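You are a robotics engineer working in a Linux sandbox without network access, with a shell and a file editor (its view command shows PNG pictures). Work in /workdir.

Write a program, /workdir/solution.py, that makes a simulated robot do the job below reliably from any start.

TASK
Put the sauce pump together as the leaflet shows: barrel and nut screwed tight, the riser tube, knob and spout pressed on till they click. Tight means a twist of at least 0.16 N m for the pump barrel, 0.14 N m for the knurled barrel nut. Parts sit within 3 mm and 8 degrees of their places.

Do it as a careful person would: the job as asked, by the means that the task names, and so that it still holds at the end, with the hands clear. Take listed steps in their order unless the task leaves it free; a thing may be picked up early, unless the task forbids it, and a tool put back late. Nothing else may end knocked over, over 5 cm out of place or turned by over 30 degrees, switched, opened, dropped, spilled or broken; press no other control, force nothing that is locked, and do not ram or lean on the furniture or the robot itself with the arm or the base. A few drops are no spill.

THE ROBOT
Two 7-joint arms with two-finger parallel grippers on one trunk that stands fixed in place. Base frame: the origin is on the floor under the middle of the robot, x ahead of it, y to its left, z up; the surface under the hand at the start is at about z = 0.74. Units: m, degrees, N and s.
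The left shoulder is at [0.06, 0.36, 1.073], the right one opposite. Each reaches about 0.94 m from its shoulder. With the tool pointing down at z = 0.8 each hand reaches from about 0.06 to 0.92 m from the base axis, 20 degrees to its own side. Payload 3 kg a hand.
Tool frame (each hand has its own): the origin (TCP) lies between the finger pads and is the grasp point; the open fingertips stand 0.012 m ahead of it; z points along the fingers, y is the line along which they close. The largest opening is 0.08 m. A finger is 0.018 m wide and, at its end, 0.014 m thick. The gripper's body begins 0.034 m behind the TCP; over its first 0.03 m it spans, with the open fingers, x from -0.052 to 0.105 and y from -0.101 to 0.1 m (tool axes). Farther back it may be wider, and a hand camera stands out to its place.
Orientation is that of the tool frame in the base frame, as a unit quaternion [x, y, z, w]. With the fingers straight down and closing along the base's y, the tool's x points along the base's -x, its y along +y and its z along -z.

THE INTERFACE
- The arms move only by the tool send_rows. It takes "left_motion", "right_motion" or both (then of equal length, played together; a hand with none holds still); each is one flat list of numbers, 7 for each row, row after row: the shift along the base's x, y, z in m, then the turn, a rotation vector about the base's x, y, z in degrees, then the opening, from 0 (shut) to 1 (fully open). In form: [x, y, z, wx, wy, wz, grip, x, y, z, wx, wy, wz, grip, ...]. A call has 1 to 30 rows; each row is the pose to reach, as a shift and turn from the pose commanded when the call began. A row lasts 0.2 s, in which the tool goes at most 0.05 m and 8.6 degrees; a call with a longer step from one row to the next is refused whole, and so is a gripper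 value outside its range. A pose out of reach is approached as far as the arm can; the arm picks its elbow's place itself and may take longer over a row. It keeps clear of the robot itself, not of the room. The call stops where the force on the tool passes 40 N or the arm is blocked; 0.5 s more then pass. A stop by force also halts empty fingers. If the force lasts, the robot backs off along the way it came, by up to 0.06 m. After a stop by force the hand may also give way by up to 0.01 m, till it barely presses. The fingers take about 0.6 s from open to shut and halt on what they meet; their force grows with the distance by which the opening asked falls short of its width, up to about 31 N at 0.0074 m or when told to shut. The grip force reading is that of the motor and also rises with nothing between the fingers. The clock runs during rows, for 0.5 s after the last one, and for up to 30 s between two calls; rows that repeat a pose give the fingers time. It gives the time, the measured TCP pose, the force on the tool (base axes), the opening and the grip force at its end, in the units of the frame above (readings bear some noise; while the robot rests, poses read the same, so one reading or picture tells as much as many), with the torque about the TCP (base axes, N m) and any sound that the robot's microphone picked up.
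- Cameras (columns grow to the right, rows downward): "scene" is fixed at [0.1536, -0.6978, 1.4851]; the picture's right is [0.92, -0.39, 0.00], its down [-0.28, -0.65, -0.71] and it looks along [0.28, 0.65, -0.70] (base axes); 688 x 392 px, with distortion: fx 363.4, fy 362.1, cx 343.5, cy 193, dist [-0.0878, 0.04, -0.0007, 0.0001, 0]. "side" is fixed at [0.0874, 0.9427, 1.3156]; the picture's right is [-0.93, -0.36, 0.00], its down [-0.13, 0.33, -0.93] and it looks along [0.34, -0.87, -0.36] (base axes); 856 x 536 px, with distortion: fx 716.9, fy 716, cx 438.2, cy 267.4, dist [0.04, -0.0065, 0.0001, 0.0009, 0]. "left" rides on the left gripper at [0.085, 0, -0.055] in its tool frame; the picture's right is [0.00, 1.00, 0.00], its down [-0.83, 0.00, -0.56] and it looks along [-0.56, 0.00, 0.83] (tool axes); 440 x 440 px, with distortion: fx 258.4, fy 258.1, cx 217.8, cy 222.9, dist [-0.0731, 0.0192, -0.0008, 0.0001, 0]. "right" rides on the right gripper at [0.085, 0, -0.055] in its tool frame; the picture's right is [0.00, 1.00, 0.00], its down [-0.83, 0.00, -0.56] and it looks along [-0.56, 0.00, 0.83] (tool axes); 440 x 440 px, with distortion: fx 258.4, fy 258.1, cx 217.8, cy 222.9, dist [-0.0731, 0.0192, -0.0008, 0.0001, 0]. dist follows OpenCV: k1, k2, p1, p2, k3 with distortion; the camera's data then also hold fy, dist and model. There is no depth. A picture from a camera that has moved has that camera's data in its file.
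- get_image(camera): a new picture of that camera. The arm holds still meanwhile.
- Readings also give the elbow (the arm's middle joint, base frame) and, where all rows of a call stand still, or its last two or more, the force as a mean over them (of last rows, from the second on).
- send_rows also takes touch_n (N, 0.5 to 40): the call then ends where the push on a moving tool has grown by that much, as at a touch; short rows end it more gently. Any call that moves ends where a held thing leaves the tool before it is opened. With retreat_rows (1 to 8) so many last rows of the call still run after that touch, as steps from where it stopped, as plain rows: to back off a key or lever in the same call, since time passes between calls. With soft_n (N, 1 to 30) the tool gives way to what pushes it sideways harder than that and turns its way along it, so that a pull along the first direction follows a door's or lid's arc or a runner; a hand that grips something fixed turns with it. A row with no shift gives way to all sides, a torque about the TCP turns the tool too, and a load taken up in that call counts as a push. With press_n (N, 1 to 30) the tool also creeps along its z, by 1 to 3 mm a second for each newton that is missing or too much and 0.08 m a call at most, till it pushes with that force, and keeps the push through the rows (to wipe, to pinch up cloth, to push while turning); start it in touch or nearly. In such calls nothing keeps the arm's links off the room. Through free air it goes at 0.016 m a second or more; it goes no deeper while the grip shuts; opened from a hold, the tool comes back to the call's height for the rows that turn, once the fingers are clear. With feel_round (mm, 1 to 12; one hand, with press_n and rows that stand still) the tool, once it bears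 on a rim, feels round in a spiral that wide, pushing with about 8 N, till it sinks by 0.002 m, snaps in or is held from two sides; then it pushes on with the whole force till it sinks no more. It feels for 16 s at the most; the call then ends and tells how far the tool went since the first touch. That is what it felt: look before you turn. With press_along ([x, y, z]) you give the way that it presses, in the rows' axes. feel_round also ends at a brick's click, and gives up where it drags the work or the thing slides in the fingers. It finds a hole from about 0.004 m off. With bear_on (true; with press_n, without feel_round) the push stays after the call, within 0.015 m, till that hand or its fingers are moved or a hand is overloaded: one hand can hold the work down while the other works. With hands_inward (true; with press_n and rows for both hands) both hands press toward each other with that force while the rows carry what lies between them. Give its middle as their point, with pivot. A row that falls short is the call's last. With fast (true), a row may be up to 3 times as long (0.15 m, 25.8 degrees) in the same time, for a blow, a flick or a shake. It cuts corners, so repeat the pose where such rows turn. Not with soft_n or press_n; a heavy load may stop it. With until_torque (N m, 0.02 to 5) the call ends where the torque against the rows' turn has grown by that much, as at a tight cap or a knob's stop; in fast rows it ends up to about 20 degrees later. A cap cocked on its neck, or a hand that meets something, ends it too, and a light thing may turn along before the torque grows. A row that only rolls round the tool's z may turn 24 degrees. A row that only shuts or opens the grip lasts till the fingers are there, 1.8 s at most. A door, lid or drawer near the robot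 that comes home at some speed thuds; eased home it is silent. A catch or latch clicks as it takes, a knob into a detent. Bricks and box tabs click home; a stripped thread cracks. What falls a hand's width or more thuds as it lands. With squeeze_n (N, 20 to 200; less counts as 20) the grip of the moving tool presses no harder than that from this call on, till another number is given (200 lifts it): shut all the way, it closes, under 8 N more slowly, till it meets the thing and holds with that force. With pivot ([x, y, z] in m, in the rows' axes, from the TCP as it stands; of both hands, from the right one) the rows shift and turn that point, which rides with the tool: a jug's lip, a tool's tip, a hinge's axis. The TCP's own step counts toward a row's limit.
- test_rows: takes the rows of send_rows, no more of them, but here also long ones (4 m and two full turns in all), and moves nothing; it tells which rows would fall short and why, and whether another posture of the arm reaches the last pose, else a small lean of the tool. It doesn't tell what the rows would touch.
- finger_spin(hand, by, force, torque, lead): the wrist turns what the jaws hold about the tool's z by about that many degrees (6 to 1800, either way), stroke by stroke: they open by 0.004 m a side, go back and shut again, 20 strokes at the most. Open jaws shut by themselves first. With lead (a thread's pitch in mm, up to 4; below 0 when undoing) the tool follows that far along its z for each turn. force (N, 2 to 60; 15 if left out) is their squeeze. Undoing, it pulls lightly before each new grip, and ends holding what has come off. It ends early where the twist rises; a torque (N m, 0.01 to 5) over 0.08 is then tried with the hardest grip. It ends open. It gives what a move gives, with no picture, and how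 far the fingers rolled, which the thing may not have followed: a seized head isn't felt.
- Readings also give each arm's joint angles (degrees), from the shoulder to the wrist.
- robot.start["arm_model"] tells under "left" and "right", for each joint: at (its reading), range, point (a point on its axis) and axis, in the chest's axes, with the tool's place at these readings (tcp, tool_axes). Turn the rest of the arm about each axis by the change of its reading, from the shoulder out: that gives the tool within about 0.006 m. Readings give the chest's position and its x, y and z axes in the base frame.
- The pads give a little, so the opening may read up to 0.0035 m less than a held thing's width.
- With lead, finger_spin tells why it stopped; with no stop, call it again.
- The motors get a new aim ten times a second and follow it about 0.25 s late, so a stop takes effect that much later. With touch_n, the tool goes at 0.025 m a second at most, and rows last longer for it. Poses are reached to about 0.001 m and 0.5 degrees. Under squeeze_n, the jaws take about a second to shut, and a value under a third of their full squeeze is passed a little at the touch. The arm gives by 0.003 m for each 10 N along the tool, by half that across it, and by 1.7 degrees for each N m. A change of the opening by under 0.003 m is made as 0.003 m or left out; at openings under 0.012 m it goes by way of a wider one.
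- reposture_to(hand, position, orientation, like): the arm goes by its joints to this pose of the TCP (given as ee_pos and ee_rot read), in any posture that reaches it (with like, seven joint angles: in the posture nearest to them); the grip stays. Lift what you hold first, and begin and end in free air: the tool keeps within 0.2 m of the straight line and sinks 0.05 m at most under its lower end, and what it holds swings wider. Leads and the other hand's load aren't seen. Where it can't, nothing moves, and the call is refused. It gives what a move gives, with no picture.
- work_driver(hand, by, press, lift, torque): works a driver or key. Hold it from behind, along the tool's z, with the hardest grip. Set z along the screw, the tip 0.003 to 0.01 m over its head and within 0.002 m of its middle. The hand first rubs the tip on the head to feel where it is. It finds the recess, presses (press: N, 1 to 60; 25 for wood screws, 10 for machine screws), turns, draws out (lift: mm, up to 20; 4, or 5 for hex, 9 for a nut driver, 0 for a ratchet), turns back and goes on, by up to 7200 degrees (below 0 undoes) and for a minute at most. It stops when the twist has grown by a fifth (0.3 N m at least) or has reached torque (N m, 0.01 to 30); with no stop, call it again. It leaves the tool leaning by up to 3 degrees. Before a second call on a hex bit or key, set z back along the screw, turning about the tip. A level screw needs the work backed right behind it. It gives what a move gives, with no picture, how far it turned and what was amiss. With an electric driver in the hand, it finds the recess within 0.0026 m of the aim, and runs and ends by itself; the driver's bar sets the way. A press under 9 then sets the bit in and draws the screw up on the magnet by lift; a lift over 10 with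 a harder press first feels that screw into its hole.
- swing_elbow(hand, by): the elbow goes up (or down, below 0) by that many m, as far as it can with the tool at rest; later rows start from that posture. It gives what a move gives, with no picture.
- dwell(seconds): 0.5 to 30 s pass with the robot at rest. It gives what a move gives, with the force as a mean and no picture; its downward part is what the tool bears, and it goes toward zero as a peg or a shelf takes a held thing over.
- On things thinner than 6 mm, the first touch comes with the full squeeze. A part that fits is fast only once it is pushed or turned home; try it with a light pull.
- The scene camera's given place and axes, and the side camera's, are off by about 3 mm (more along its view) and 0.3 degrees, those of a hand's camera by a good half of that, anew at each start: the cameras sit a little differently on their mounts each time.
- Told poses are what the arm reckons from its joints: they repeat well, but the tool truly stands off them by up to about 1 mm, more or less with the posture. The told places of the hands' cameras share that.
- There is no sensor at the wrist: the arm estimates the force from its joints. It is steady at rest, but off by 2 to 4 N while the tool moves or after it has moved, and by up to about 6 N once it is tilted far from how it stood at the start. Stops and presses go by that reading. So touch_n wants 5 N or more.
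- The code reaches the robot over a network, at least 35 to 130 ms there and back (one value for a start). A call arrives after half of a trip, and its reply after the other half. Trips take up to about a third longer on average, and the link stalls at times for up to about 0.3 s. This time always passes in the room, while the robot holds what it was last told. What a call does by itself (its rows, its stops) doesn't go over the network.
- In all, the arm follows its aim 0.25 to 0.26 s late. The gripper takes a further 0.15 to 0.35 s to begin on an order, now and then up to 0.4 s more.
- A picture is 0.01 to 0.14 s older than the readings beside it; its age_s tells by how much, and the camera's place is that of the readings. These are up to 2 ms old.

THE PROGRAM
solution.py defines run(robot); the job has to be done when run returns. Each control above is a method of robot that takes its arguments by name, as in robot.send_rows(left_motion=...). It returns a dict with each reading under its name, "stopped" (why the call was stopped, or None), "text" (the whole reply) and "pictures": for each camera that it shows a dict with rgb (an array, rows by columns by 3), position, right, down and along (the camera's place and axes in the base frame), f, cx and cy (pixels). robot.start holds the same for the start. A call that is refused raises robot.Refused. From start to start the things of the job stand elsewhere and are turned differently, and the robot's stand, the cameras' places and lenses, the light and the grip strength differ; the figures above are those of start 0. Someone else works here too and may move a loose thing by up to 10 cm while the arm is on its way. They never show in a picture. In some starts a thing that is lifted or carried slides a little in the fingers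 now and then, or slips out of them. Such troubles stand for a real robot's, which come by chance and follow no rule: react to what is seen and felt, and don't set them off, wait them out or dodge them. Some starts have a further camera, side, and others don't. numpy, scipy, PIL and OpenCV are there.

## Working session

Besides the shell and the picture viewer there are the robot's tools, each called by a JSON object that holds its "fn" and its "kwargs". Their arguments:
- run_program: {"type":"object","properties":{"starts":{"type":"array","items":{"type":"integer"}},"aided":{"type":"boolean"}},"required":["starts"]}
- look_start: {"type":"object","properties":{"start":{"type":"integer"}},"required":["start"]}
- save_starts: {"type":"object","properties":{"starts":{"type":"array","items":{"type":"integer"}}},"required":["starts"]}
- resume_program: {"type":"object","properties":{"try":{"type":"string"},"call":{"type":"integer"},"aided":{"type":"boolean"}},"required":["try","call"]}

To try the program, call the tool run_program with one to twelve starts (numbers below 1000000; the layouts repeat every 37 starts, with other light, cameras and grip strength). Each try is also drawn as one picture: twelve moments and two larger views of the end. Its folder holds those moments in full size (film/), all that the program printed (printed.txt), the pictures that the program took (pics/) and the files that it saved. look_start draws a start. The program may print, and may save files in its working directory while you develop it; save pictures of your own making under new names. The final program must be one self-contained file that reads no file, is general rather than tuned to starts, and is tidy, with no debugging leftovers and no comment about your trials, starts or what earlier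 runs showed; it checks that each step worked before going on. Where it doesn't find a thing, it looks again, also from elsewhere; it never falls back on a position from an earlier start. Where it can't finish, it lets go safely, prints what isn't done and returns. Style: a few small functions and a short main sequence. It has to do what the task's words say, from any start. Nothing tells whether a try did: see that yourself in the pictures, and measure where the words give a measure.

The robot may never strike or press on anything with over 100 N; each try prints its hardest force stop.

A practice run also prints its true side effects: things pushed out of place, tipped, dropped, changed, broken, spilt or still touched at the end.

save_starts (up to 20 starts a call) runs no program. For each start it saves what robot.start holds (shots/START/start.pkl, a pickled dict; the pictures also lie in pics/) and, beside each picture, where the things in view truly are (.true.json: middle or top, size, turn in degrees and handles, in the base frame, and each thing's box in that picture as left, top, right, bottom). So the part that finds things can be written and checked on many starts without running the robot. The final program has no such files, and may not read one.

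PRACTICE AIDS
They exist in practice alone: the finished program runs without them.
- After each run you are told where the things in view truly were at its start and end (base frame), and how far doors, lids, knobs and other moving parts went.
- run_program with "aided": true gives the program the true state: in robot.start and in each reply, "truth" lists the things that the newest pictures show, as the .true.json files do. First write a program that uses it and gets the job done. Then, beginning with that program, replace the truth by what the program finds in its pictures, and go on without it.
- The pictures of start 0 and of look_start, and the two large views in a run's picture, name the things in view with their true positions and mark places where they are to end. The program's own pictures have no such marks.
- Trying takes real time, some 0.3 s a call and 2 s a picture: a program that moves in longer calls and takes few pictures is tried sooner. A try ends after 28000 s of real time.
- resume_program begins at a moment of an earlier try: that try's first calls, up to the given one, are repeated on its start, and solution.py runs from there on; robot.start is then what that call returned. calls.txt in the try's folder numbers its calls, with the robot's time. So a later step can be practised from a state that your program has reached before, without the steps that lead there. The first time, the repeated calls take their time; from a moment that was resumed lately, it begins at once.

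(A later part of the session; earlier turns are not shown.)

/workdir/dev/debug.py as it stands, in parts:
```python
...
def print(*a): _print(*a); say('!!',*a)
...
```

View /workdir/v.png

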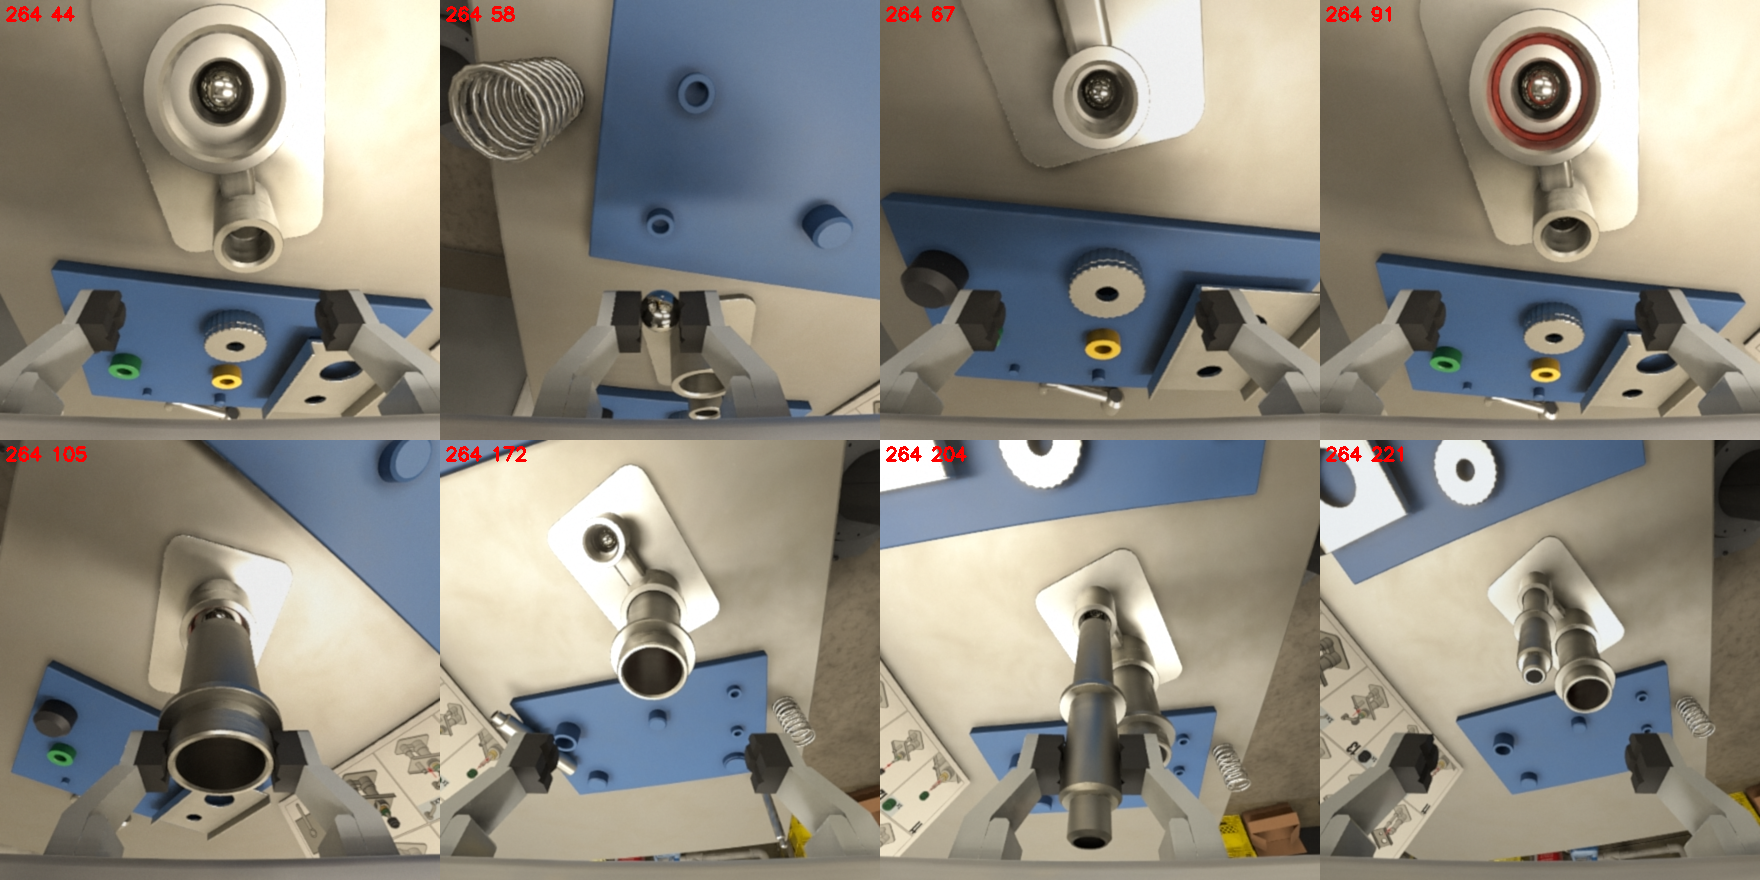

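```bash
cd /workdir; cp solution.py old/final_057.py; rm -rf src_bak10; cp -r src src_bak10
```

```text
(no output)
```

{"fn": "run_program", "kwargs": {"starts": [263,265,266,268,269,270,271,272,273,274,275,276]}}

```text
start 263: the program ran to its end; ended at 1247 s after 571 calls; force stops 0; side effects: none; picture: runs/057_start263/film.png
truly, at the start (base frame, m): valve block middle [0.638, -0.059, 0.764], turned -74.0 degrees; large valve ball middle [0.54, 0.165, 0.771], turned -90.0 degrees; small valve ball middle [0.54, 0.095, 0.767], turned -90.0 degrees; barrel seal middle [0.545, 0.233, 0.764], turned -90.0 degrees; pump lid middle [0.755, -0.275, 0.772], turned -90.0 degrees; return spring middle [0.598, 0.145, 0.78], turned -108.0 degrees; plunger middle [0.68, 0.155, 0.807], turned 121.0 degrees; portion collar middle [0.492, -0.278, 0.754], turned 96.0 degrees; portion collar middle [0.658, -0.302, 0.759], turned 177.0 degrees; pump barrel middle [0.755, 0.225, 0.798], turned -90.0 degrees; riser tube middle [0.811, 0.132, 0.767], turned 70.0 degrees; knurled barrel nut middle [0.619, -0.215, 0.762], turned -102.0 degrees; plunger knob middle [0.529, -0.205, 0.765], turned 93.0 degrees; sauce spout middle [0.547, -0.396, 0.758], turned -25.0 degrees; lid board middle [0.655, -0.275, 0.752], turned -90.0 degrees; barrel board middle [0.655, 0.165, 0.757], turned -90.0 degrees
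truly, at the end (base frame, m): valve block middle [0.637, -0.059, 0.764], turned -75.0 degrees; large valve ball middle [0.63, -0.035, 0.757], turned -154.0 degrees; small valve ball middle [0.647, -0.099, 0.76], turned -108.0 degrees; barrel seal middle [0.631, -0.035, 0.773], turned -130.0 degrees; pump lid middle [0.638, -0.063, 0.857], turned -75.0 degrees; return spring middle [0.63, -0.035, 0.797], turned -101.0 degrees; plunger middle [0.631, -0.035, 0.879], turned 66.0 degrees; portion collar middle [0.631, -0.035, 0.878], turned -132.0 degrees; portion collar middle [0.631, -0.035, 0.89], turned 175.0 degrees; pump barrel middle [0.63, -0.036, 0.821], turned -64.0 degrees; riser tube middle [0.648, -0.099, 0.839], turned 6.0 degrees; knurled barrel nut middle [0.63, -0.036, 0.863], turned -67.0 degrees; plunger knob middle [0.631, -0.035, 0.935], turned 109.0 degrees; sauce spout middle [0.609, -0.109, 0.914], turned -76.0 degrees
Trying again: the plunger left the left hand.
The pump is assembled.

start 265: the program ran to its end; ended at 1150 s after 545 calls; force stops 0; side effects: none; picture: runs/057_start265/film.png
truly, at the start (base frame, m): valve block middle [0.635, -0.049, 0.764], turned -99.0 degrees; large valve ball middle [0.54, 0.165, 0.771], turned -90.0 degrees; small valve ball middle [0.54, 0.095, 0.767], turned -90.0 degrees; barrel seal middle [0.545, 0.233, 0.764], turned -90.0 degrees; pump lid middle [0.762, -0.281, 0.772], turned -87.0 degrees; return spring middle [0.589, 0.15, 0.78], turned 121.0 degrees; plunger middle [0.475, 0.289, 0.794], turned 96.0 degrees; portion collar middle [0.473, -0.26, 0.746], turned 166.0 degrees; portion collar middle [0.61, -0.32, 0.759], turned -127.0 degrees; pump barrel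 middle [0.755, 0.225, 0.798], turned -90.0 degrees; riser tube middle [0.755, 0.115, 0.821], turned -90.0 degrees; knurled barrel nut middle [0.662, -0.209, 0.762], turned -96.0 degrees; plunger knob middle [0.542, -0.216, 0.765], turned -58.0 degrees; sauce spout middle [0.521, -0.396, 0.76], turned -123.0 degrees; barrel board middle [0.655, 0.165, 0.757], turned -90.0 degrees; lid board middle [0.663, -0.287, 0.752], turned -87.0 degrees
truly, at the end (base frame, m): valve block middle [0.631, -0.05, 0.764], turned -100.0 degrees; large valve ball middle [0.635, -0.027, 0.757], turned -155.0 degrees; small valve ball middle [0.623, -0.092, 0.76], turned -82.0 degrees; barrel seal middle [0.636, -0.027, 0.773], turned -104.0 degrees; pump lid middle [0.631, -0.055, 0.857], turned -100.0 degrees; return spring middle [0.635, -0.027, 0.797], turned 118.0 degrees; plunger middle [0.636, -0.027, 0.879], turned 54.0 degrees; portion collar middle [0.636, -0.027, 0.878], turned -104.0 degrees; portion collar middle [0.636, -0.027, 0.89], turned -129.0 degrees; pump barrel middle [0.635, -0.027, 0.821], turned -88.0 degrees; riser tube middle [0.624, -0.092, 0.839], turned -150.0 degrees; knurled barrel nut middle [0.635, -0.027, 0.863], turned -163.0 degrees; plunger knob middle [0.636, -0.027, 0.935], turned 25.0 degrees; sauce spout middle [0.584, -0.085, 0.914], turned -99.0 degrees
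The pump is assembled.

start 266: the program ran to its end; ended at 1143 s after 529 calls; force stops 0; side effects: none; picture: runs/057_start266/film.png
truly, at the start (base frame, m): valve block middle [0.51, -0.114, 0.764], turned -88.0 degrees; large valve ball middle [0.44, 0.115, 0.771], turned -90.0 degrees; small valve ball middle [0.44, 0.045, 0.767], turned -90.0 degrees; barrel seal middle [0.445, 0.183, 0.764], turned -90.0 degrees; pump lid middle [0.655, -0.325, 0.772], turned -90.0 degrees; return spring middle [0.514, 0.105, 0.78], turned -89.0 degrees; plunger middle [0.388, 0.253, 0.794], turned 53.0 degrees; portion collar middle [0.52, -0.335, 0.759], turned -90.0 degrees; portion collar middle [0.371, -0.38, 0.746], turned 160.0 degrees; pump barrel middle [0.655, 0.175, 0.798], turned -90.0 degrees; riser tube middle [0.693, 0.065, 0.768], turned 121.0 degrees; knurled barrel nut middle [0.545, -0.26, 0.762], turned -90.0 degrees; plunger knob middle [0.476, -0.264, 0.765], turned -139.0 degrees; sauce spout middle [0.433, -0.416, 0.761], turned -77.0 degrees; lid board middle [0.555, -0.325, 0.752], turned -90.0 degrees; barrel board middle [0.555, 0.115, 0.757], turned -90.0 degrees
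truly, at the end (base frame, m): valve block middle [0.509, -0.113, 0.764], turned -88.0 degrees; large valve ball middle [0.507, -0.088, 0.757], turned -41.0 degrees; small valve ball middle [0.51, -0.154, 0.76], turned -87.0 degrees; barrel seal middle [0.507, -0.089, 0.773], turned -87.0 degrees; pump lid middle [0.508, -0.118, 0.857], turned -88.0 degrees; return spring middle [0.507, -0.09, 0.797], turned -140.0 degrees; plunger middle [0.508, -0.089, 0.879], turned 29.0 degrees; portion collar middle [0.508, -0.089, 0.878], turned -102.0 degrees; portion collar middle [0.508, -0.089, 0.89], turned -156.0 degrees; pump barrel middle [0.508, -0.089, 0.821], turned -106.0 degrees; riser tube middle [0.511, -0.155, 0.839], turned 148.0 degrees; knurled barrel nut middle [0.508, -0.089, 0.863], turned -162.0 degrees; plunger knob middle [0.508, -0.089, 0.935], turned -130.0 degrees; sauce spout middle [0.471, -0.156, 0.914], turned -89.0 degrees
The pump is assembled.

start 268: the program ran to its end; ended at 1119 s after 491 calls; force stops 0; side effects: none; picture: runs/057_start268/film.png
truly, at the start (base frame, m): valve block middle [0.467, -0.167, 0.764], turned -96.0 degrees; large valve ball middle [0.44, 0.065, 0.771], turned -90.0 degrees; small valve ball middle [0.44, -0.005, 0.767], turned -90.0 degrees; barrel seal middle [0.445, 0.133, 0.764], turned -90.0 degrees; pump lid middle [0.655, -0.375, 0.772], turned -90.0 degrees; return spring middle [0.384, 0.207, 0.767], turned 130.0 degrees; plunger middle [0.54, 0.115, 0.807], turned -90.0 degrees; portion collar middle [0.402, -0.39, 0.759], turned -121.0 degrees; portion collar middle [0.485, -0.402, 0.759], turned 93.0 degrees; pump barrel middle [0.655, 0.125, 0.798], turned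 -90.0 degrees; riser tube middle [0.624, 0.034, 0.768], turned 132.0 degrees; knurled barrel nut middle [0.545, -0.31, 0.762], turned -90.0 degrees; plunger knob middle [0.473, -0.306, 0.765], turned -61.0 degrees; sauce spout middle [0.512, -0.538, 0.749], turned 132.0 degrees; lid board middle [0.555, -0.375, 0.752], turned -90.0 degrees; barrel board middle [0.555, 0.065, 0.757], turned -90.0 degrees
truly, at the end (base frame, m): valve block middle [0.465, -0.166, 0.764], turned -96.0 degrees; large valve ball middle [0.468, -0.142, 0.757], turned -83.0 degrees; small valve ball middle [0.461, -0.208, 0.76], turned -130.0 degrees; barrel seal middle [0.467, -0.142, 0.773], turned -134.0 degrees; pump lid middle [0.464, -0.17, 0.857], turned -96.0 degrees; return spring middle [0.467, -0.143, 0.797], turned 142.0 degrees; plunger middle [0.467, -0.142, 0.879], turned -128.0 degrees; portion collar middle [0.467, -0.142, 0.878], turned -132.0 degrees; portion collar middle [0.467, -0.142, 0.89], turned 150.0 degrees; pump barrel middle [0.468, -0.142, 0.821], turned -117.0 degrees; riser tube middle [0.461, -0.208, 0.839], turned 129.0 degrees; knurled barrel nut middle [0.468, -0.142, 0.863], turned -164.0 degrees; plunger knob middle [0.467, -0.142, 0.935], turned -56.0 degrees; sauce spout middle [0.421, -0.203, 0.914], turned -96.0 degrees
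The pump is assembled.

start 269: the program ran to its end; ended at 1273 s after 575 calls; force stops 0; side effects: none; picture: runs/057_start269/film.png
truly, at the start (base frame, m): valve block middle [0.554, -0.05, 0.764], turned -83.0 degrees; large valve ball middle [0.49, 0.165, 0.771], turned -90.0 degrees; small valve ball middle [0.49, 0.095, 0.767], turned -90.0 degrees; barrel seal middle [0.495, 0.233, 0.764], turned -90.0 degrees; pump lid middle [0.694, -0.276, 0.772], turned -90.0 degrees; return spring middle [0.413, 0.136, 0.756], turned -84.0 degrees; plunger middle [0.597, 0.139, 0.807], turned 139.0 degrees; portion collar middle [0.592, -0.3, 0.759], turned 47.0 degrees; portion collar middle [0.442, -0.292, 0.759], turned -16.0 degrees; pump barrel middle [0.705, 0.225, 0.798], turned -90.0 degrees; riser tube middle [0.755, 0.124, 0.767], turned 43.0 degrees; knurled barrel nut middle [0.55, -0.22, 0.762], turned 12.0 degrees; plunger knob middle [0.489, -0.212, 0.765], turned -90.0 degrees; sauce spout middle [0.542, -0.427, 0.749], turned 164.0 degrees; lid board middle [0.594, -0.276, 0.752], turned -90.0 degrees; barrel board middle [0.605, 0.165, 0.757], turned -90.0 degrees
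truly, at the end (base frame, m): valve block middle [0.549, -0.051, 0.764], turned -83.0 degrees; large valve ball middle [0.545, -0.028, 0.757], turned -132.0 degrees; small valve ball middle [0.554, -0.093, 0.76], turned -51.0 degrees; barrel seal middle [0.546, -0.027, 0.773], turned -125.0 degrees; pump lid middle [0.55, -0.055, 0.857], turned -84.0 degrees; return spring middle [0.546, -0.028, 0.797], turned 167.0 degrees; plunger middle [0.546, -0.028, 0.879], turned 115.0 degrees; portion collar middle [0.546, -0.028, 0.878], turned 91.0 degrees; portion collar middle [0.547, -0.028, 0.89], turned -9.0 degrees; pump barrel middle [0.546, -0.027, 0.821], turned -114.0 degrees; riser tube middle [0.554, -0.093, 0.839], turned 80.0 degrees; knurled barrel nut middle [0.546, -0.027, 0.863], turned -22.0 degrees; plunger knob middle [0.546, -0.028, 0.935], turned -33.0 degrees; sauce spout middle [0.514, -0.097, 0.914], turned -84.0 degrees
Trying again: the spring did not go home; it stayed 31 mm above its place.
The pump is assembled.

start 270: the program ran to its end; ended at 1193 s after 522 calls; force stops 0; side effects: none; picture: runs/057_start270/film.png
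truly, at the start (base frame, m): valve block middle [0.582, -0.158, 0.764], turned -100.0 degrees; large valve ball middle [0.54, 0.065, 0.771], turned -90.0 degrees; small valve ball middle [0.54, -0.005, 0.767], turned -90.0 degrees; barrel seal middle [0.545, 0.133, 0.764], turned -90.0 degrees; pump lid middle [0.759, -0.38, 0.772], turned -91.0 degrees; return spring middle [0.475, 0.019, 0.767], turned -176.0 degrees; plunger middle [0.474, 0.132, 0.794], turned 67.0 degrees; portion collar middle [0.535, -0.385, 0.759], turned -144.0 degrees; portion collar middle [0.473, -0.329, 0.746], turned -24.0 degrees; pump barrel middle [0.755, 0.125, 0.798], turned -90.0 degrees; riser tube middle [0.845, 0.03, 0.755], turned 5.0 degrees; knurled barrel nut middle [0.65, -0.312, 0.762], turned -91.0 degrees; plunger knob middle [0.555, -0.31, 0.765], turned -91.0 degrees; sauce spout middle [0.635, -0.521, 0.759], turned -33.0 degrees; barrel board middle [0.655, 0.065, 0.757], turned -90.0 degrees; lid board middle [0.659, -0.378, 0.752], turned -91.0 degrees
truly, at the end (base frame, m): valve block middle [0.581, -0.157, 0.764], turned -101.0 degrees; large valve ball middle [0.585, -0.134, 0.757], turned -72.0 degrees; small valve ball middle [0.573, -0.199, 0.76], turned -156.0 degrees; barrel seal middle [0.586, -0.134, 0.773], turned -154.0 degrees; pump lid middle [0.58, -0.162, 0.857], turned -102.0 degrees; return spring middle [0.586, -0.134, 0.797], turned -175.0 degrees; plunger middle [0.585, -0.134, 0.879], turned 74.0 degrees; portion collar middle [0.586, -0.134, 0.878], turned -167.0 degrees; portion collar middle [0.586, -0.134, 0.89], turned 65.0 degrees; pump barrel middle [0.586, -0.134, 0.821], turned -86.0 degrees; riser tube middle [0.573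, -0.199, 0.839], turned -67.0 degrees; knurled barrel nut middle [0.586, -0.134, 0.863], turned -122.0 degrees; plunger knob middle [0.585, -0.134, 0.935], turned -111.0 degrees; sauce spout middle [0.533, -0.191, 0.914], turned -101.0 degrees
Trying again: the green collar is not where it was.
The pump is assembled.

start 271: the program ran to its end; ended at 1145 s after 516 calls; force stops 0; side effects: none; picture: runs/057_start271/film.png
truly, at the start (base frame, m): valve block middle [0.586, -0.044, 0.764], turned -83.0 degrees; large valve ball middle [0.49, 0.165, 0.771], turned -90.0 degrees; small valve ball middle [0.49, 0.095, 0.767], turned -90.0 degrees; barrel seal middle [0.495, 0.233, 0.764], turned -90.0 degrees; pump lid middle [0.705, -0.275, 0.772], turned -90.0 degrees; return spring middle [0.508, 0.292, 0.767], turned -81.0 degrees; plunger middle [0.421, 0.208, 0.794], turned 22.0 degrees; portion collar middle [0.603, -0.301, 0.759], turned 99.0 degrees; portion collar middle [0.469, -0.27, 0.759], turned -173.0 degrees; pump barrel middle [0.705, 0.225, 0.798], turned -90.0 degrees; riser tube middle [0.788, 0.097, 0.757], turned 160.0 degrees; knurled barrel nut middle [0.583, -0.222, 0.762], turned 5.0 degrees; plunger knob middle [0.5, -0.21, 0.765], turned -90.0 degrees; sauce spout middle [0.564, -0.446, 0.749], turned 53.0 degrees; lid board middle [0.605, -0.275, 0.752], turned -90.0 degrees; barrel board middle [0.605, 0.165, 0.757], turned -90.0 degrees
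truly, at the end (base frame, m): valve block middle [0.586, -0.044, 0.764], turned -84.0 degrees; large valve ball middle [0.583, -0.02, 0.757], turned -109.0 degrees; small valve ball middle [0.591, -0.085, 0.76], turned -101.0 degrees; barrel seal middle [0.583, -0.02, 0.773], turned -55.0 degrees; pump lid middle [0.587, -0.048, 0.857], turned -84.0 degrees; return spring middle [0.583, -0.021, 0.797], turned -43.0 degrees; plunger middle [0.583, -0.02, 0.879], turned 16.0 degrees; portion collar middle [0.583, -0.02, 0.878], turned 115.0 degrees; portion collar middle [0.583, -0.02, 0.89], turned 169.0 degrees; pump barrel middle [0.583, -0.02, 0.821], turned -106.0 degrees; riser tube middle [0.59, -0.086, 0.839], turned -51.0 degrees; knurled barrel nut middle [0.583, -0.02, 0.863], turned -51.0 degrees; plunger knob middle [0.583, -0.02, 0.935], turned -86.0 degrees; sauce spout middle [0.551, -0.09, 0.914], turned -84.0 degrees
The pump is assembled.

start 272: the program ran to its end; ended at 1306 s after 590 calls; force stops 0; side effects: none; picture: runs/057_start272/film.png
truly, at the start (base frame, m): valve block middle [0.614, -0.113, 0.764], turned -78.0 degrees; large valve ball middle [0.54, 0.115, 0.771], turned -90.0 degrees; small valve ball middle [0.54, 0.045, 0.767], turned -90.0 degrees; barrel seal middle [0.545, 0.183, 0.764], turned -90.0 degrees; pump lid middle [0.755, -0.325, 0.772], turned -90.0 degrees; return spring middle [0.674, 0.069, 0.78], turned 98.0 degrees; plunger middle [0.473, 0.244, 0.794], turned 117.0 degrees; portion collar middle [0.584, -0.334, 0.759], turned 69.0 degrees; portion collar middle [0.493, -0.303, 0.754], turned -12.0 degrees; pump barrel middle [0.755, 0.175, 0.798], turned -90.0 degrees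; riser tube middle [0.835, 0.094, 0.757], turned -166.0 degrees; knurled barrel nut middle [0.645, -0.26, 0.762], turned -90.0 degrees; plunger knob middle [0.55, -0.26, 0.765], turned -90.0 degrees; sauce spout middle [0.562, -0.44, 0.758], turned -120.0 degrees; lid board middle [0.655, -0.325, 0.752], turned -90.0 degrees; barrel board middle [0.655, 0.115, 0.757], turned -90.0 degrees
truly, at the end (base frame, m): valve block middle [0.61, -0.113, 0.764], turned -76.0 degrees; large valve ball middle [0.604, -0.091, 0.757], turned -124.0 degrees; small valve ball middle [0.62, -0.154, 0.76], turned -89.0 degrees; barrel seal middle [0.604, -0.09, 0.773], turned -89.0 degrees; pump lid middle [0.611, -0.119, 0.857], turned -76.0 degrees; return spring middle [0.604, -0.09, 0.797], turned 32.0 degrees; plunger middle [0.604, -0.091, 0.879], turned 72.0 degrees; portion collar middle [0.604, -0.09, 0.878], turned 60.0 degrees; portion collar middle [0.604, -0.09, 0.89], turned 130.0 degrees; pump barrel middle [0.604, -0.09, 0.821], turned -88.0 degrees; riser tube middle [0.62, -0.154, 0.839], turned -120.0 degrees; knurled barrel nut middle [0.604, -0.09, 0.863], turned -122.0 degrees; plunger knob middle [0.604, -0.091, 0.935], turned -56.0 degrees; sauce spout middle [0.582, -0.164, 0.914], turned -76.0 degrees
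Trying again: the barrel left the left hand.
Trying again: the nut left the right hand.
The pump is assembled.

start 273: the program ran to its end; ended at 1179 s after 524 calls; force stops 0; side effects: none; picture: runs/057_start273/film.png
truly, at the start (base frame, m): valve block middle [0.53, 0.05, 0.764], turned -95.0 degrees; large valve ball middle [0.44, 0.265, 0.771], turned -90.0 degrees; small valve ball middle [0.44, 0.195, 0.767], turned -90.0 degrees; barrel seal middle [0.445, 0.333, 0.764], turned -90.0 degrees; pump lid middle [0.655, -0.175, 0.772], turned -90.0 degrees; return spring middle [0.599, 0.221, 0.78], turned 99.0 degrees; plunger middle [0.402, 0.398, 0.794], turned 25.0 degrees; portion collar middle [0.534, -0.202, 0.759], turned 116.0 degrees; portion collar middle [0.45, -0.185, 0.759], turned -90.0 degrees; pump barrel middle [0.655, 0.325, 0.798], turned -90.0 degrees; riser tube middle [0.655, 0.215, 0.821], turned -90.0 degrees; knurled barrel nut middle [0.545, -0.11, 0.762], turned -90.0 degrees; plunger knob middle [0.421, -0.12, 0.765], turned 48.0 degrees; sauce spout middle [0.434, -0.266, 0.761], turned -46.0 degrees; lid board middle [0.555, -0.175, 0.752], turned -90.0 degrees; sauce pump leaflet middle [0.835, 0.038, 0.873], turned -90.0 degrees
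truly, at the end (base frame, m): valve block middle [0.529, 0.05, 0.764], turned -95.0 degrees; large valve ball middle [0.531, 0.075, 0.757], turned -122.0 degrees; small valve ball middle [0.526, 0.008, 0.76], turned -116.0 degrees; barrel seal middle [0.531, 0.074, 0.773], turned -154.0 degrees; pump lid middle [0.529, 0.046, 0.857], turned -96.0 degrees; return spring middle [0.53, 0.074, 0.797], turned 107.0 degrees; plunger middle [0.531, 0.073, 0.879], turned -15.0 degrees; portion collar middle [0.531, 0.074, 0.878], turned 128.0 degrees; portion collar middle [0.531, 0.074, 0.89], turned -91.0 degrees; pump barrel middle [0.531, 0.074, 0.821], turned -105.0 degrees; riser tube middle [0.526, 0.008, 0.839], turned -94.0 degrees; knurled barrel nut middle [0.531, 0.074, 0.863], turned -68.0 degrees; plunger knob middle [0.531, 0.073, 0.935], turned 57.0 degrees; sauce spout middle [0.486, 0.012, 0.914], turned -96.0 degrees
The pump is assembled.

start 274: the program ran to its end; ended at 1169 s after 515 calls; force stops 0; side effects: none; picture: runs/057_start274/film.png
truly, at the start (base frame, m): valve block middle [0.657, -0.115, 0.764], turned -95.0 degrees; large valve ball middle [0.59, 0.115, 0.771], turned -90.0 degrees; small valve ball middle [0.59, 0.045, 0.767], turned -90.0 degrees; barrel seal middle [0.595, 0.183, 0.764], turned -90.0 degrees; pump lid middle [0.805, -0.325, 0.772], turned -90.0 degrees; return spring middle [0.708, 0.096, 0.78], turned 54.0 degrees; plunger middle [0.521, 0.203, 0.794], turned 80.0 degrees; portion collar middle [0.528, -0.319, 0.746], turned -156.0 degrees; portion collar middle [0.682, -0.338, 0.759], turned -115.0 degrees; pump barrel middle [0.805, 0.175, 0.798], turned -90.0 degrees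; riser tube middle [0.862, 0.079, 0.767], turned 62.0 degrees; knurled barrel nut middle [0.695, -0.26, 0.762], turned -90.0 degrees; plunger knob middle [0.581, -0.245, 0.765], turned 5.0 degrees; sauce spout middle [0.66, -0.473, 0.749], turned 159.0 degrees; barrel board middle [0.705, 0.115, 0.757], turned -90.0 degrees; lid board middle [0.705, -0.325, 0.752], turned -90.0 degrees
truly, at the end (base frame, m): valve block middle [0.656, -0.115, 0.764], turned -97.0 degrees; large valve ball middle [0.658, -0.09, 0.757], turned 178.0 degrees; small valve ball middle [0.651, -0.156, 0.76], turned -109.0 degrees; barrel seal middle [0.659, -0.091, 0.773], turned -144.0 degrees; pump lid middle [0.656, -0.119, 0.857], turned -96.0 degrees; return spring middle [0.659, -0.09, 0.797], turned 78.0 degrees; plunger middle [0.659, -0.091, 0.879], turned 14.0 degrees; portion collar middle [0.659, -0.091, 0.878], turned -112.0 degrees; portion collar middle [0.66, -0.091, 0.89], turned -86.0 degrees; pump barrel middle [0.659, -0.091, 0.821], turned -103.0 degrees; riser tube middle [0.652, -0.156, 0.839], turned 49.0 degrees; knurled barrel nut middle [0.659, -0.091, 0.863], turned -133.0 degrees; plunger knob middle [0.659, -0.091, 0.935], turned 52.0 degrees; sauce spout middle [0.612, -0.152, 0.914], turned -96.0 degrees
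The pump is assembled.

start 275: the program ran to its end; ended at 1368 s after 608 calls; force stops 0; side effects: none; picture: runs/057_start275/film.png
truly, at the start (base frame, m): valve block middle [0.652, -0.063, 0.764], turned -102.0 degrees; large valve ball middle [0.54, 0.165, 0.771], turned -90.0 degrees; small valve ball middle [0.54, 0.095, 0.767], turned -90.0 degrees; barrel seal middle [0.545, 0.233, 0.764], turned -90.0 degrees; pump lid middle [0.755, -0.275, 0.772], turned -90.0 degrees; return spring middle [0.527, 0.308, 0.767], turned -104.0 degrees; plunger middle [0.598, 0.134, 0.807], turned 84.0 degrees; portion collar middle [0.668, -0.3, 0.759], turned -163.0 degrees; portion collar middle [0.578, -0.295, 0.759], turned -85.0 degrees; pump barrel middle [0.755, 0.225, 0.798], turned -90.0 degrees; riser tube middle [0.755, 0.115, 0.821], turned -90.0 degrees; knurled barrel nut middle [0.645, -0.21, 0.762], turned -90.0 degrees; plunger knob middle [0.531, -0.212, 0.765], turned -123.0 degrees; sauce spout middle [0.606, -0.399, 0.756], turned -73.0 degrees; lid board middle [0.655, -0.275, 0.752], turned -90.0 degrees; barrel board middle [0.655, 0.165, 0.757], turned -90.0 degrees
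truly, at the end (base frame, m): valve block middle [0.651, -0.063, 0.764], turned -102.0 degrees; large valve ball middle [0.656, -0.04, 0.757], turned -126.0 degrees; small valve ball middle [0.643, -0.104, 0.76], turned -49.0 degrees; barrel seal middle [0.656, -0.04, 0.773], turned -93.0 degrees; pump lid middle [0.651, -0.067, 0.857], turned -102.0 degrees; return spring middle [0.656, -0.039, 0.797], turned -119.0 degrees; plunger middle [0.656, -0.039, 0.879], turned 31.0 degrees; portion collar middle [0.656, -0.039, 0.878], turned 172.0 degrees; portion collar middle [0.656, -0.039, 0.89], turned -60.0 degrees; pump barrel middle [0.656, -0.039, 0.821], turned -86.0 degrees; riser tube middle [0.642, -0.104, 0.839], turned -147.0 degrees; knurled barrel nut middle [0.656, -0.039, 0.863], turned -112.0 degrees; plunger knob middle [0.656, -0.039, 0.935], turned -128.0 degrees; sauce spout middle [0.603, -0.096, 0.914], turned -102.0 degrees
Trying again: the spring left the left hand.
Trying again: the spout left the right hand.
The pump is assembled.

start 276: the program ran to its end; ended at 1084 s after 474 calls; force stops 0; side effects: none; picture: runs/057_start276/film.png
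truly, at the start (base frame, m): valve block middle [0.517, 0.008, 0.764], turned -83.0 degrees; large valve ball middle [0.431, 0.231, 0.771], turned -93.0 degrees; small valve ball middle [0.428, 0.161, 0.767], turned -93.0 degrees; barrel seal middle [0.439, 0.299, 0.764], turned -93.0 degrees; pump lid middle [0.646, -0.226, 0.772], turned -90.0 degrees; return spring middle [0.561, 0.193, 0.78], turned -10.0 degrees; plunger middle [0.434, 0.36, 0.794], turned 140.0 degrees; portion collar middle [0.511, -0.235, 0.759], turned -90.0 degrees; portion collar middle [0.423, -0.252, 0.759], turned 87.0 degrees; pump barrel middle [0.649, 0.281, 0.798], turned -93.0 degrees; riser tube middle [0.643, 0.171, 0.821], turned -93.0 degrees; knurled barrel nut middle [0.537, -0.16, 0.762], turned -90.0 degrees; plunger knob middle [0.442, -0.159, 0.765], turned -90.0 degrees; sauce spout middle [0.554, -0.373, 0.754], turned 52.0 degrees; sauce pump leaflet middle [0.836, -0.099, 0.873], turned -88.0 degrees; lid board middle [0.546, -0.225, 0.752], turned -90.0 degrees
truly, at the end (base frame, m): valve block middle [0.519, 0.011, 0.764], turned -90.0 degrees; large valve ball middle [0.519, 0.036, 0.757], turned -108.0 degrees; small valve ball middle [0.518, -0.03, 0.76], turned -77.0 degrees; barrel seal middle [0.519, 0.035, 0.773], turned -129.0 degrees; pump lid middle [0.519, 0.007, 0.857], turned -90.0 degrees; return spring middle [0.52, 0.035, 0.797], turned 28.0 degrees; plunger middle [0.519, 0.035, 0.879], turned 115.0 degrees; portion collar middle [0.519, 0.035, 0.878], turned -81.0 degrees; portion collar middle [0.519, 0.035, 0.89], turned 76.0 degrees; pump barrel middle [0.519, 0.035, 0.821], turned -108.0 degrees; riser tube middle [0.519, -0.031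, 0.839], turned -135.0 degrees; knurled barrel nut middle [0.519, 0.035, 0.863], turned -96.0 degrees; plunger knob middle [0.519, 0.035, 0.935], turned -80.0 degrees; sauce spout middle [0.479, -0.032, 0.914], turned -89.0 degrees
The pump is assembled.
```

```bash
cd /workdir; cmp solution.py old/final_057.py && cmp solution.py runs/057_start276/solution.py && echo same; grep -n "open(\|pickle\|truth\|imwrite\|\.save(" solution.py; grep -n "#" solution.py | head -40; python3 -m pyflakes solution.py 2>/dev/null | head
python3 - <<'E'
from PIL import Image
import glob
for r in sorted(glob.glob('/workdir/runs/057_start*'))[:1]:
    print(Image.open(r+'/film.png').size, sorted(glob.glob(r+'/film/*')))
E
```

```text
same
28:# ---------------------------------------------------------------- poses
122:# ---------------------------------------------------------------- solids
123:# An edge is a row of point, tangent and bulge. A crease has no bulge; the flank of something
124:# round lies on its axis and is seen that far to the side of it.
362:# ---------------------------------------------------------------- the things, in millimetres, each from the middle of its foot
363:# The table, the wall at its end and the void before it are given from the middle of the barrel board.
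411:# How a thing may lie: its turn about x, or about x and y.
416:# In the leaflet's order: where each part ends in the block's frame, what it goes onto, and how low the tool may follow it.
436:TIGHT = 0.18  # N m
440:ARM_GIVE = 1.7  # degrees for each N m
458:# ---------------------------------------------------------------- seeing
611:# ---------------------------------------------------------------- searching
767:# ---------------------------------------------------------------- the scene
880:# ---------------------------------------------------------------- the arms
952:# ---------------------------------------------------------------- the hands
1197:# ---------------------------------------------------------------- finding things
1199:# The share of a part's edges that has to show. In the assembly, more is asked of parts whose edges lie close to those of others.
1363:# ---------------------------------------------------------------- choosing grasps
1364:# A handle is a round stretch of a part that the jaws can close on (or open into). The tool may spin round it, be pitched
1365:# from along it to across it, stand back from it, and roll to pinch it by its faces. Only a final grasp, from the part's
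1366:# top end, can set it in; the others serve to hand it over or to get it out of a tight spot.
1537:# ---------------------------------------------------------------- handling parts
1767:# ---------------------------------------------------------------- the job
(1280, 1000) ['/workdir/runs/057_start263/film/00_0s.png', '/workdir/runs/057_start263/film/01_38s.png', '/workdir/runs/057_start263/film/02_93s.png', '/workdir/runs/057_start263/film/03_139s.png', '/workdir/runs/057_start263/film/04_201s.png', '/workdir/runs/057_start263/film/05_300s.png', '/workdir/runs/057_start263/film/06_383s.png', '/workdir/runs/057_start263/film/07_528s.png', '/workdir/runs/057_start263/film/08_740s.png', '/workdir/runs/057_start263/film/09_960s.png', '/workdir/runs/057_start263/film/10_1070s.png', '/workdir/runs/057_start263/film/11_1247s.png']
```

View /workdir/runs/057_start275/film.png

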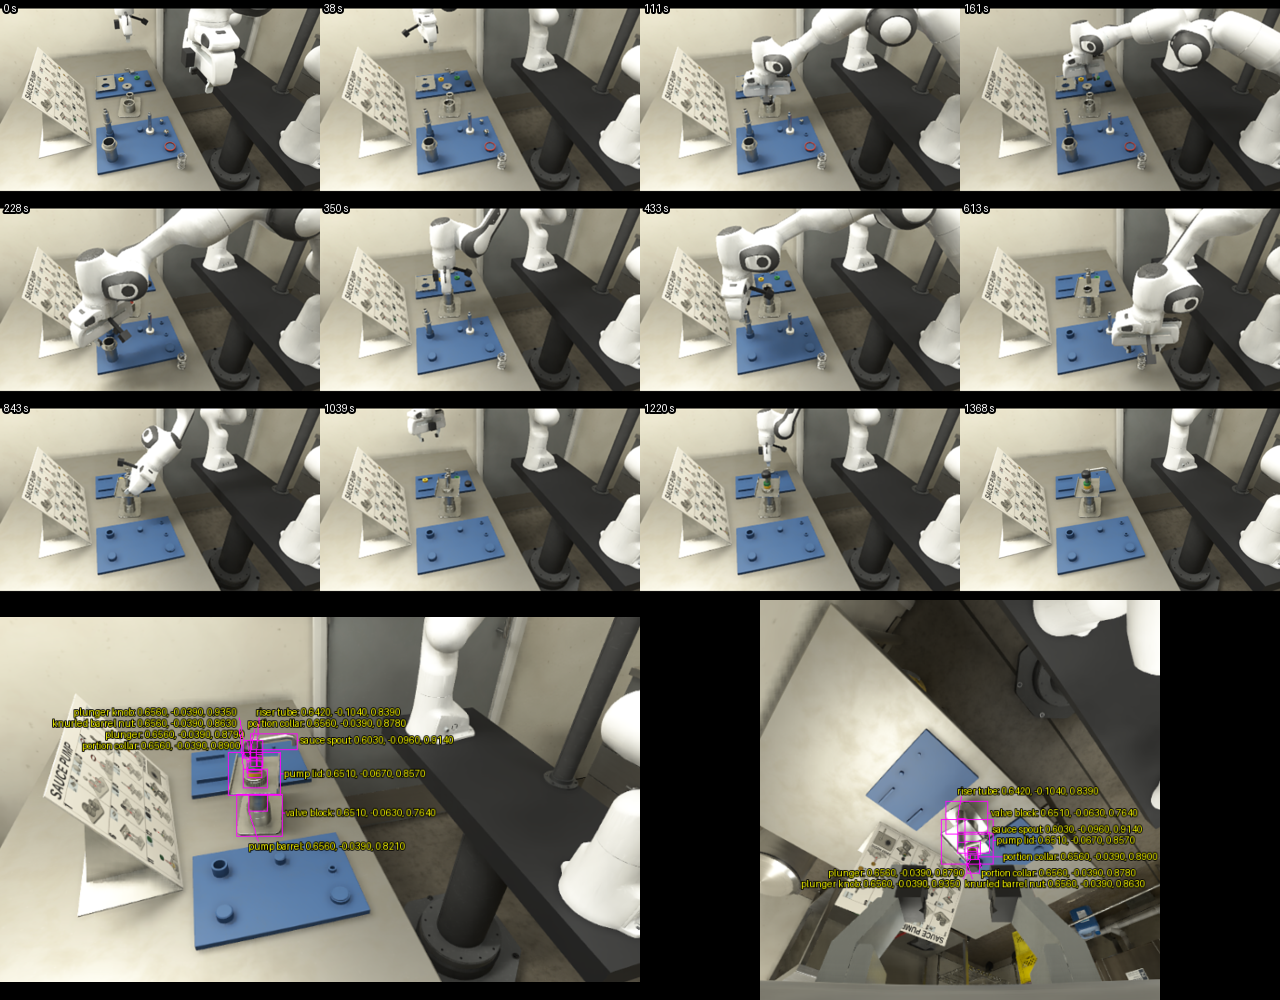

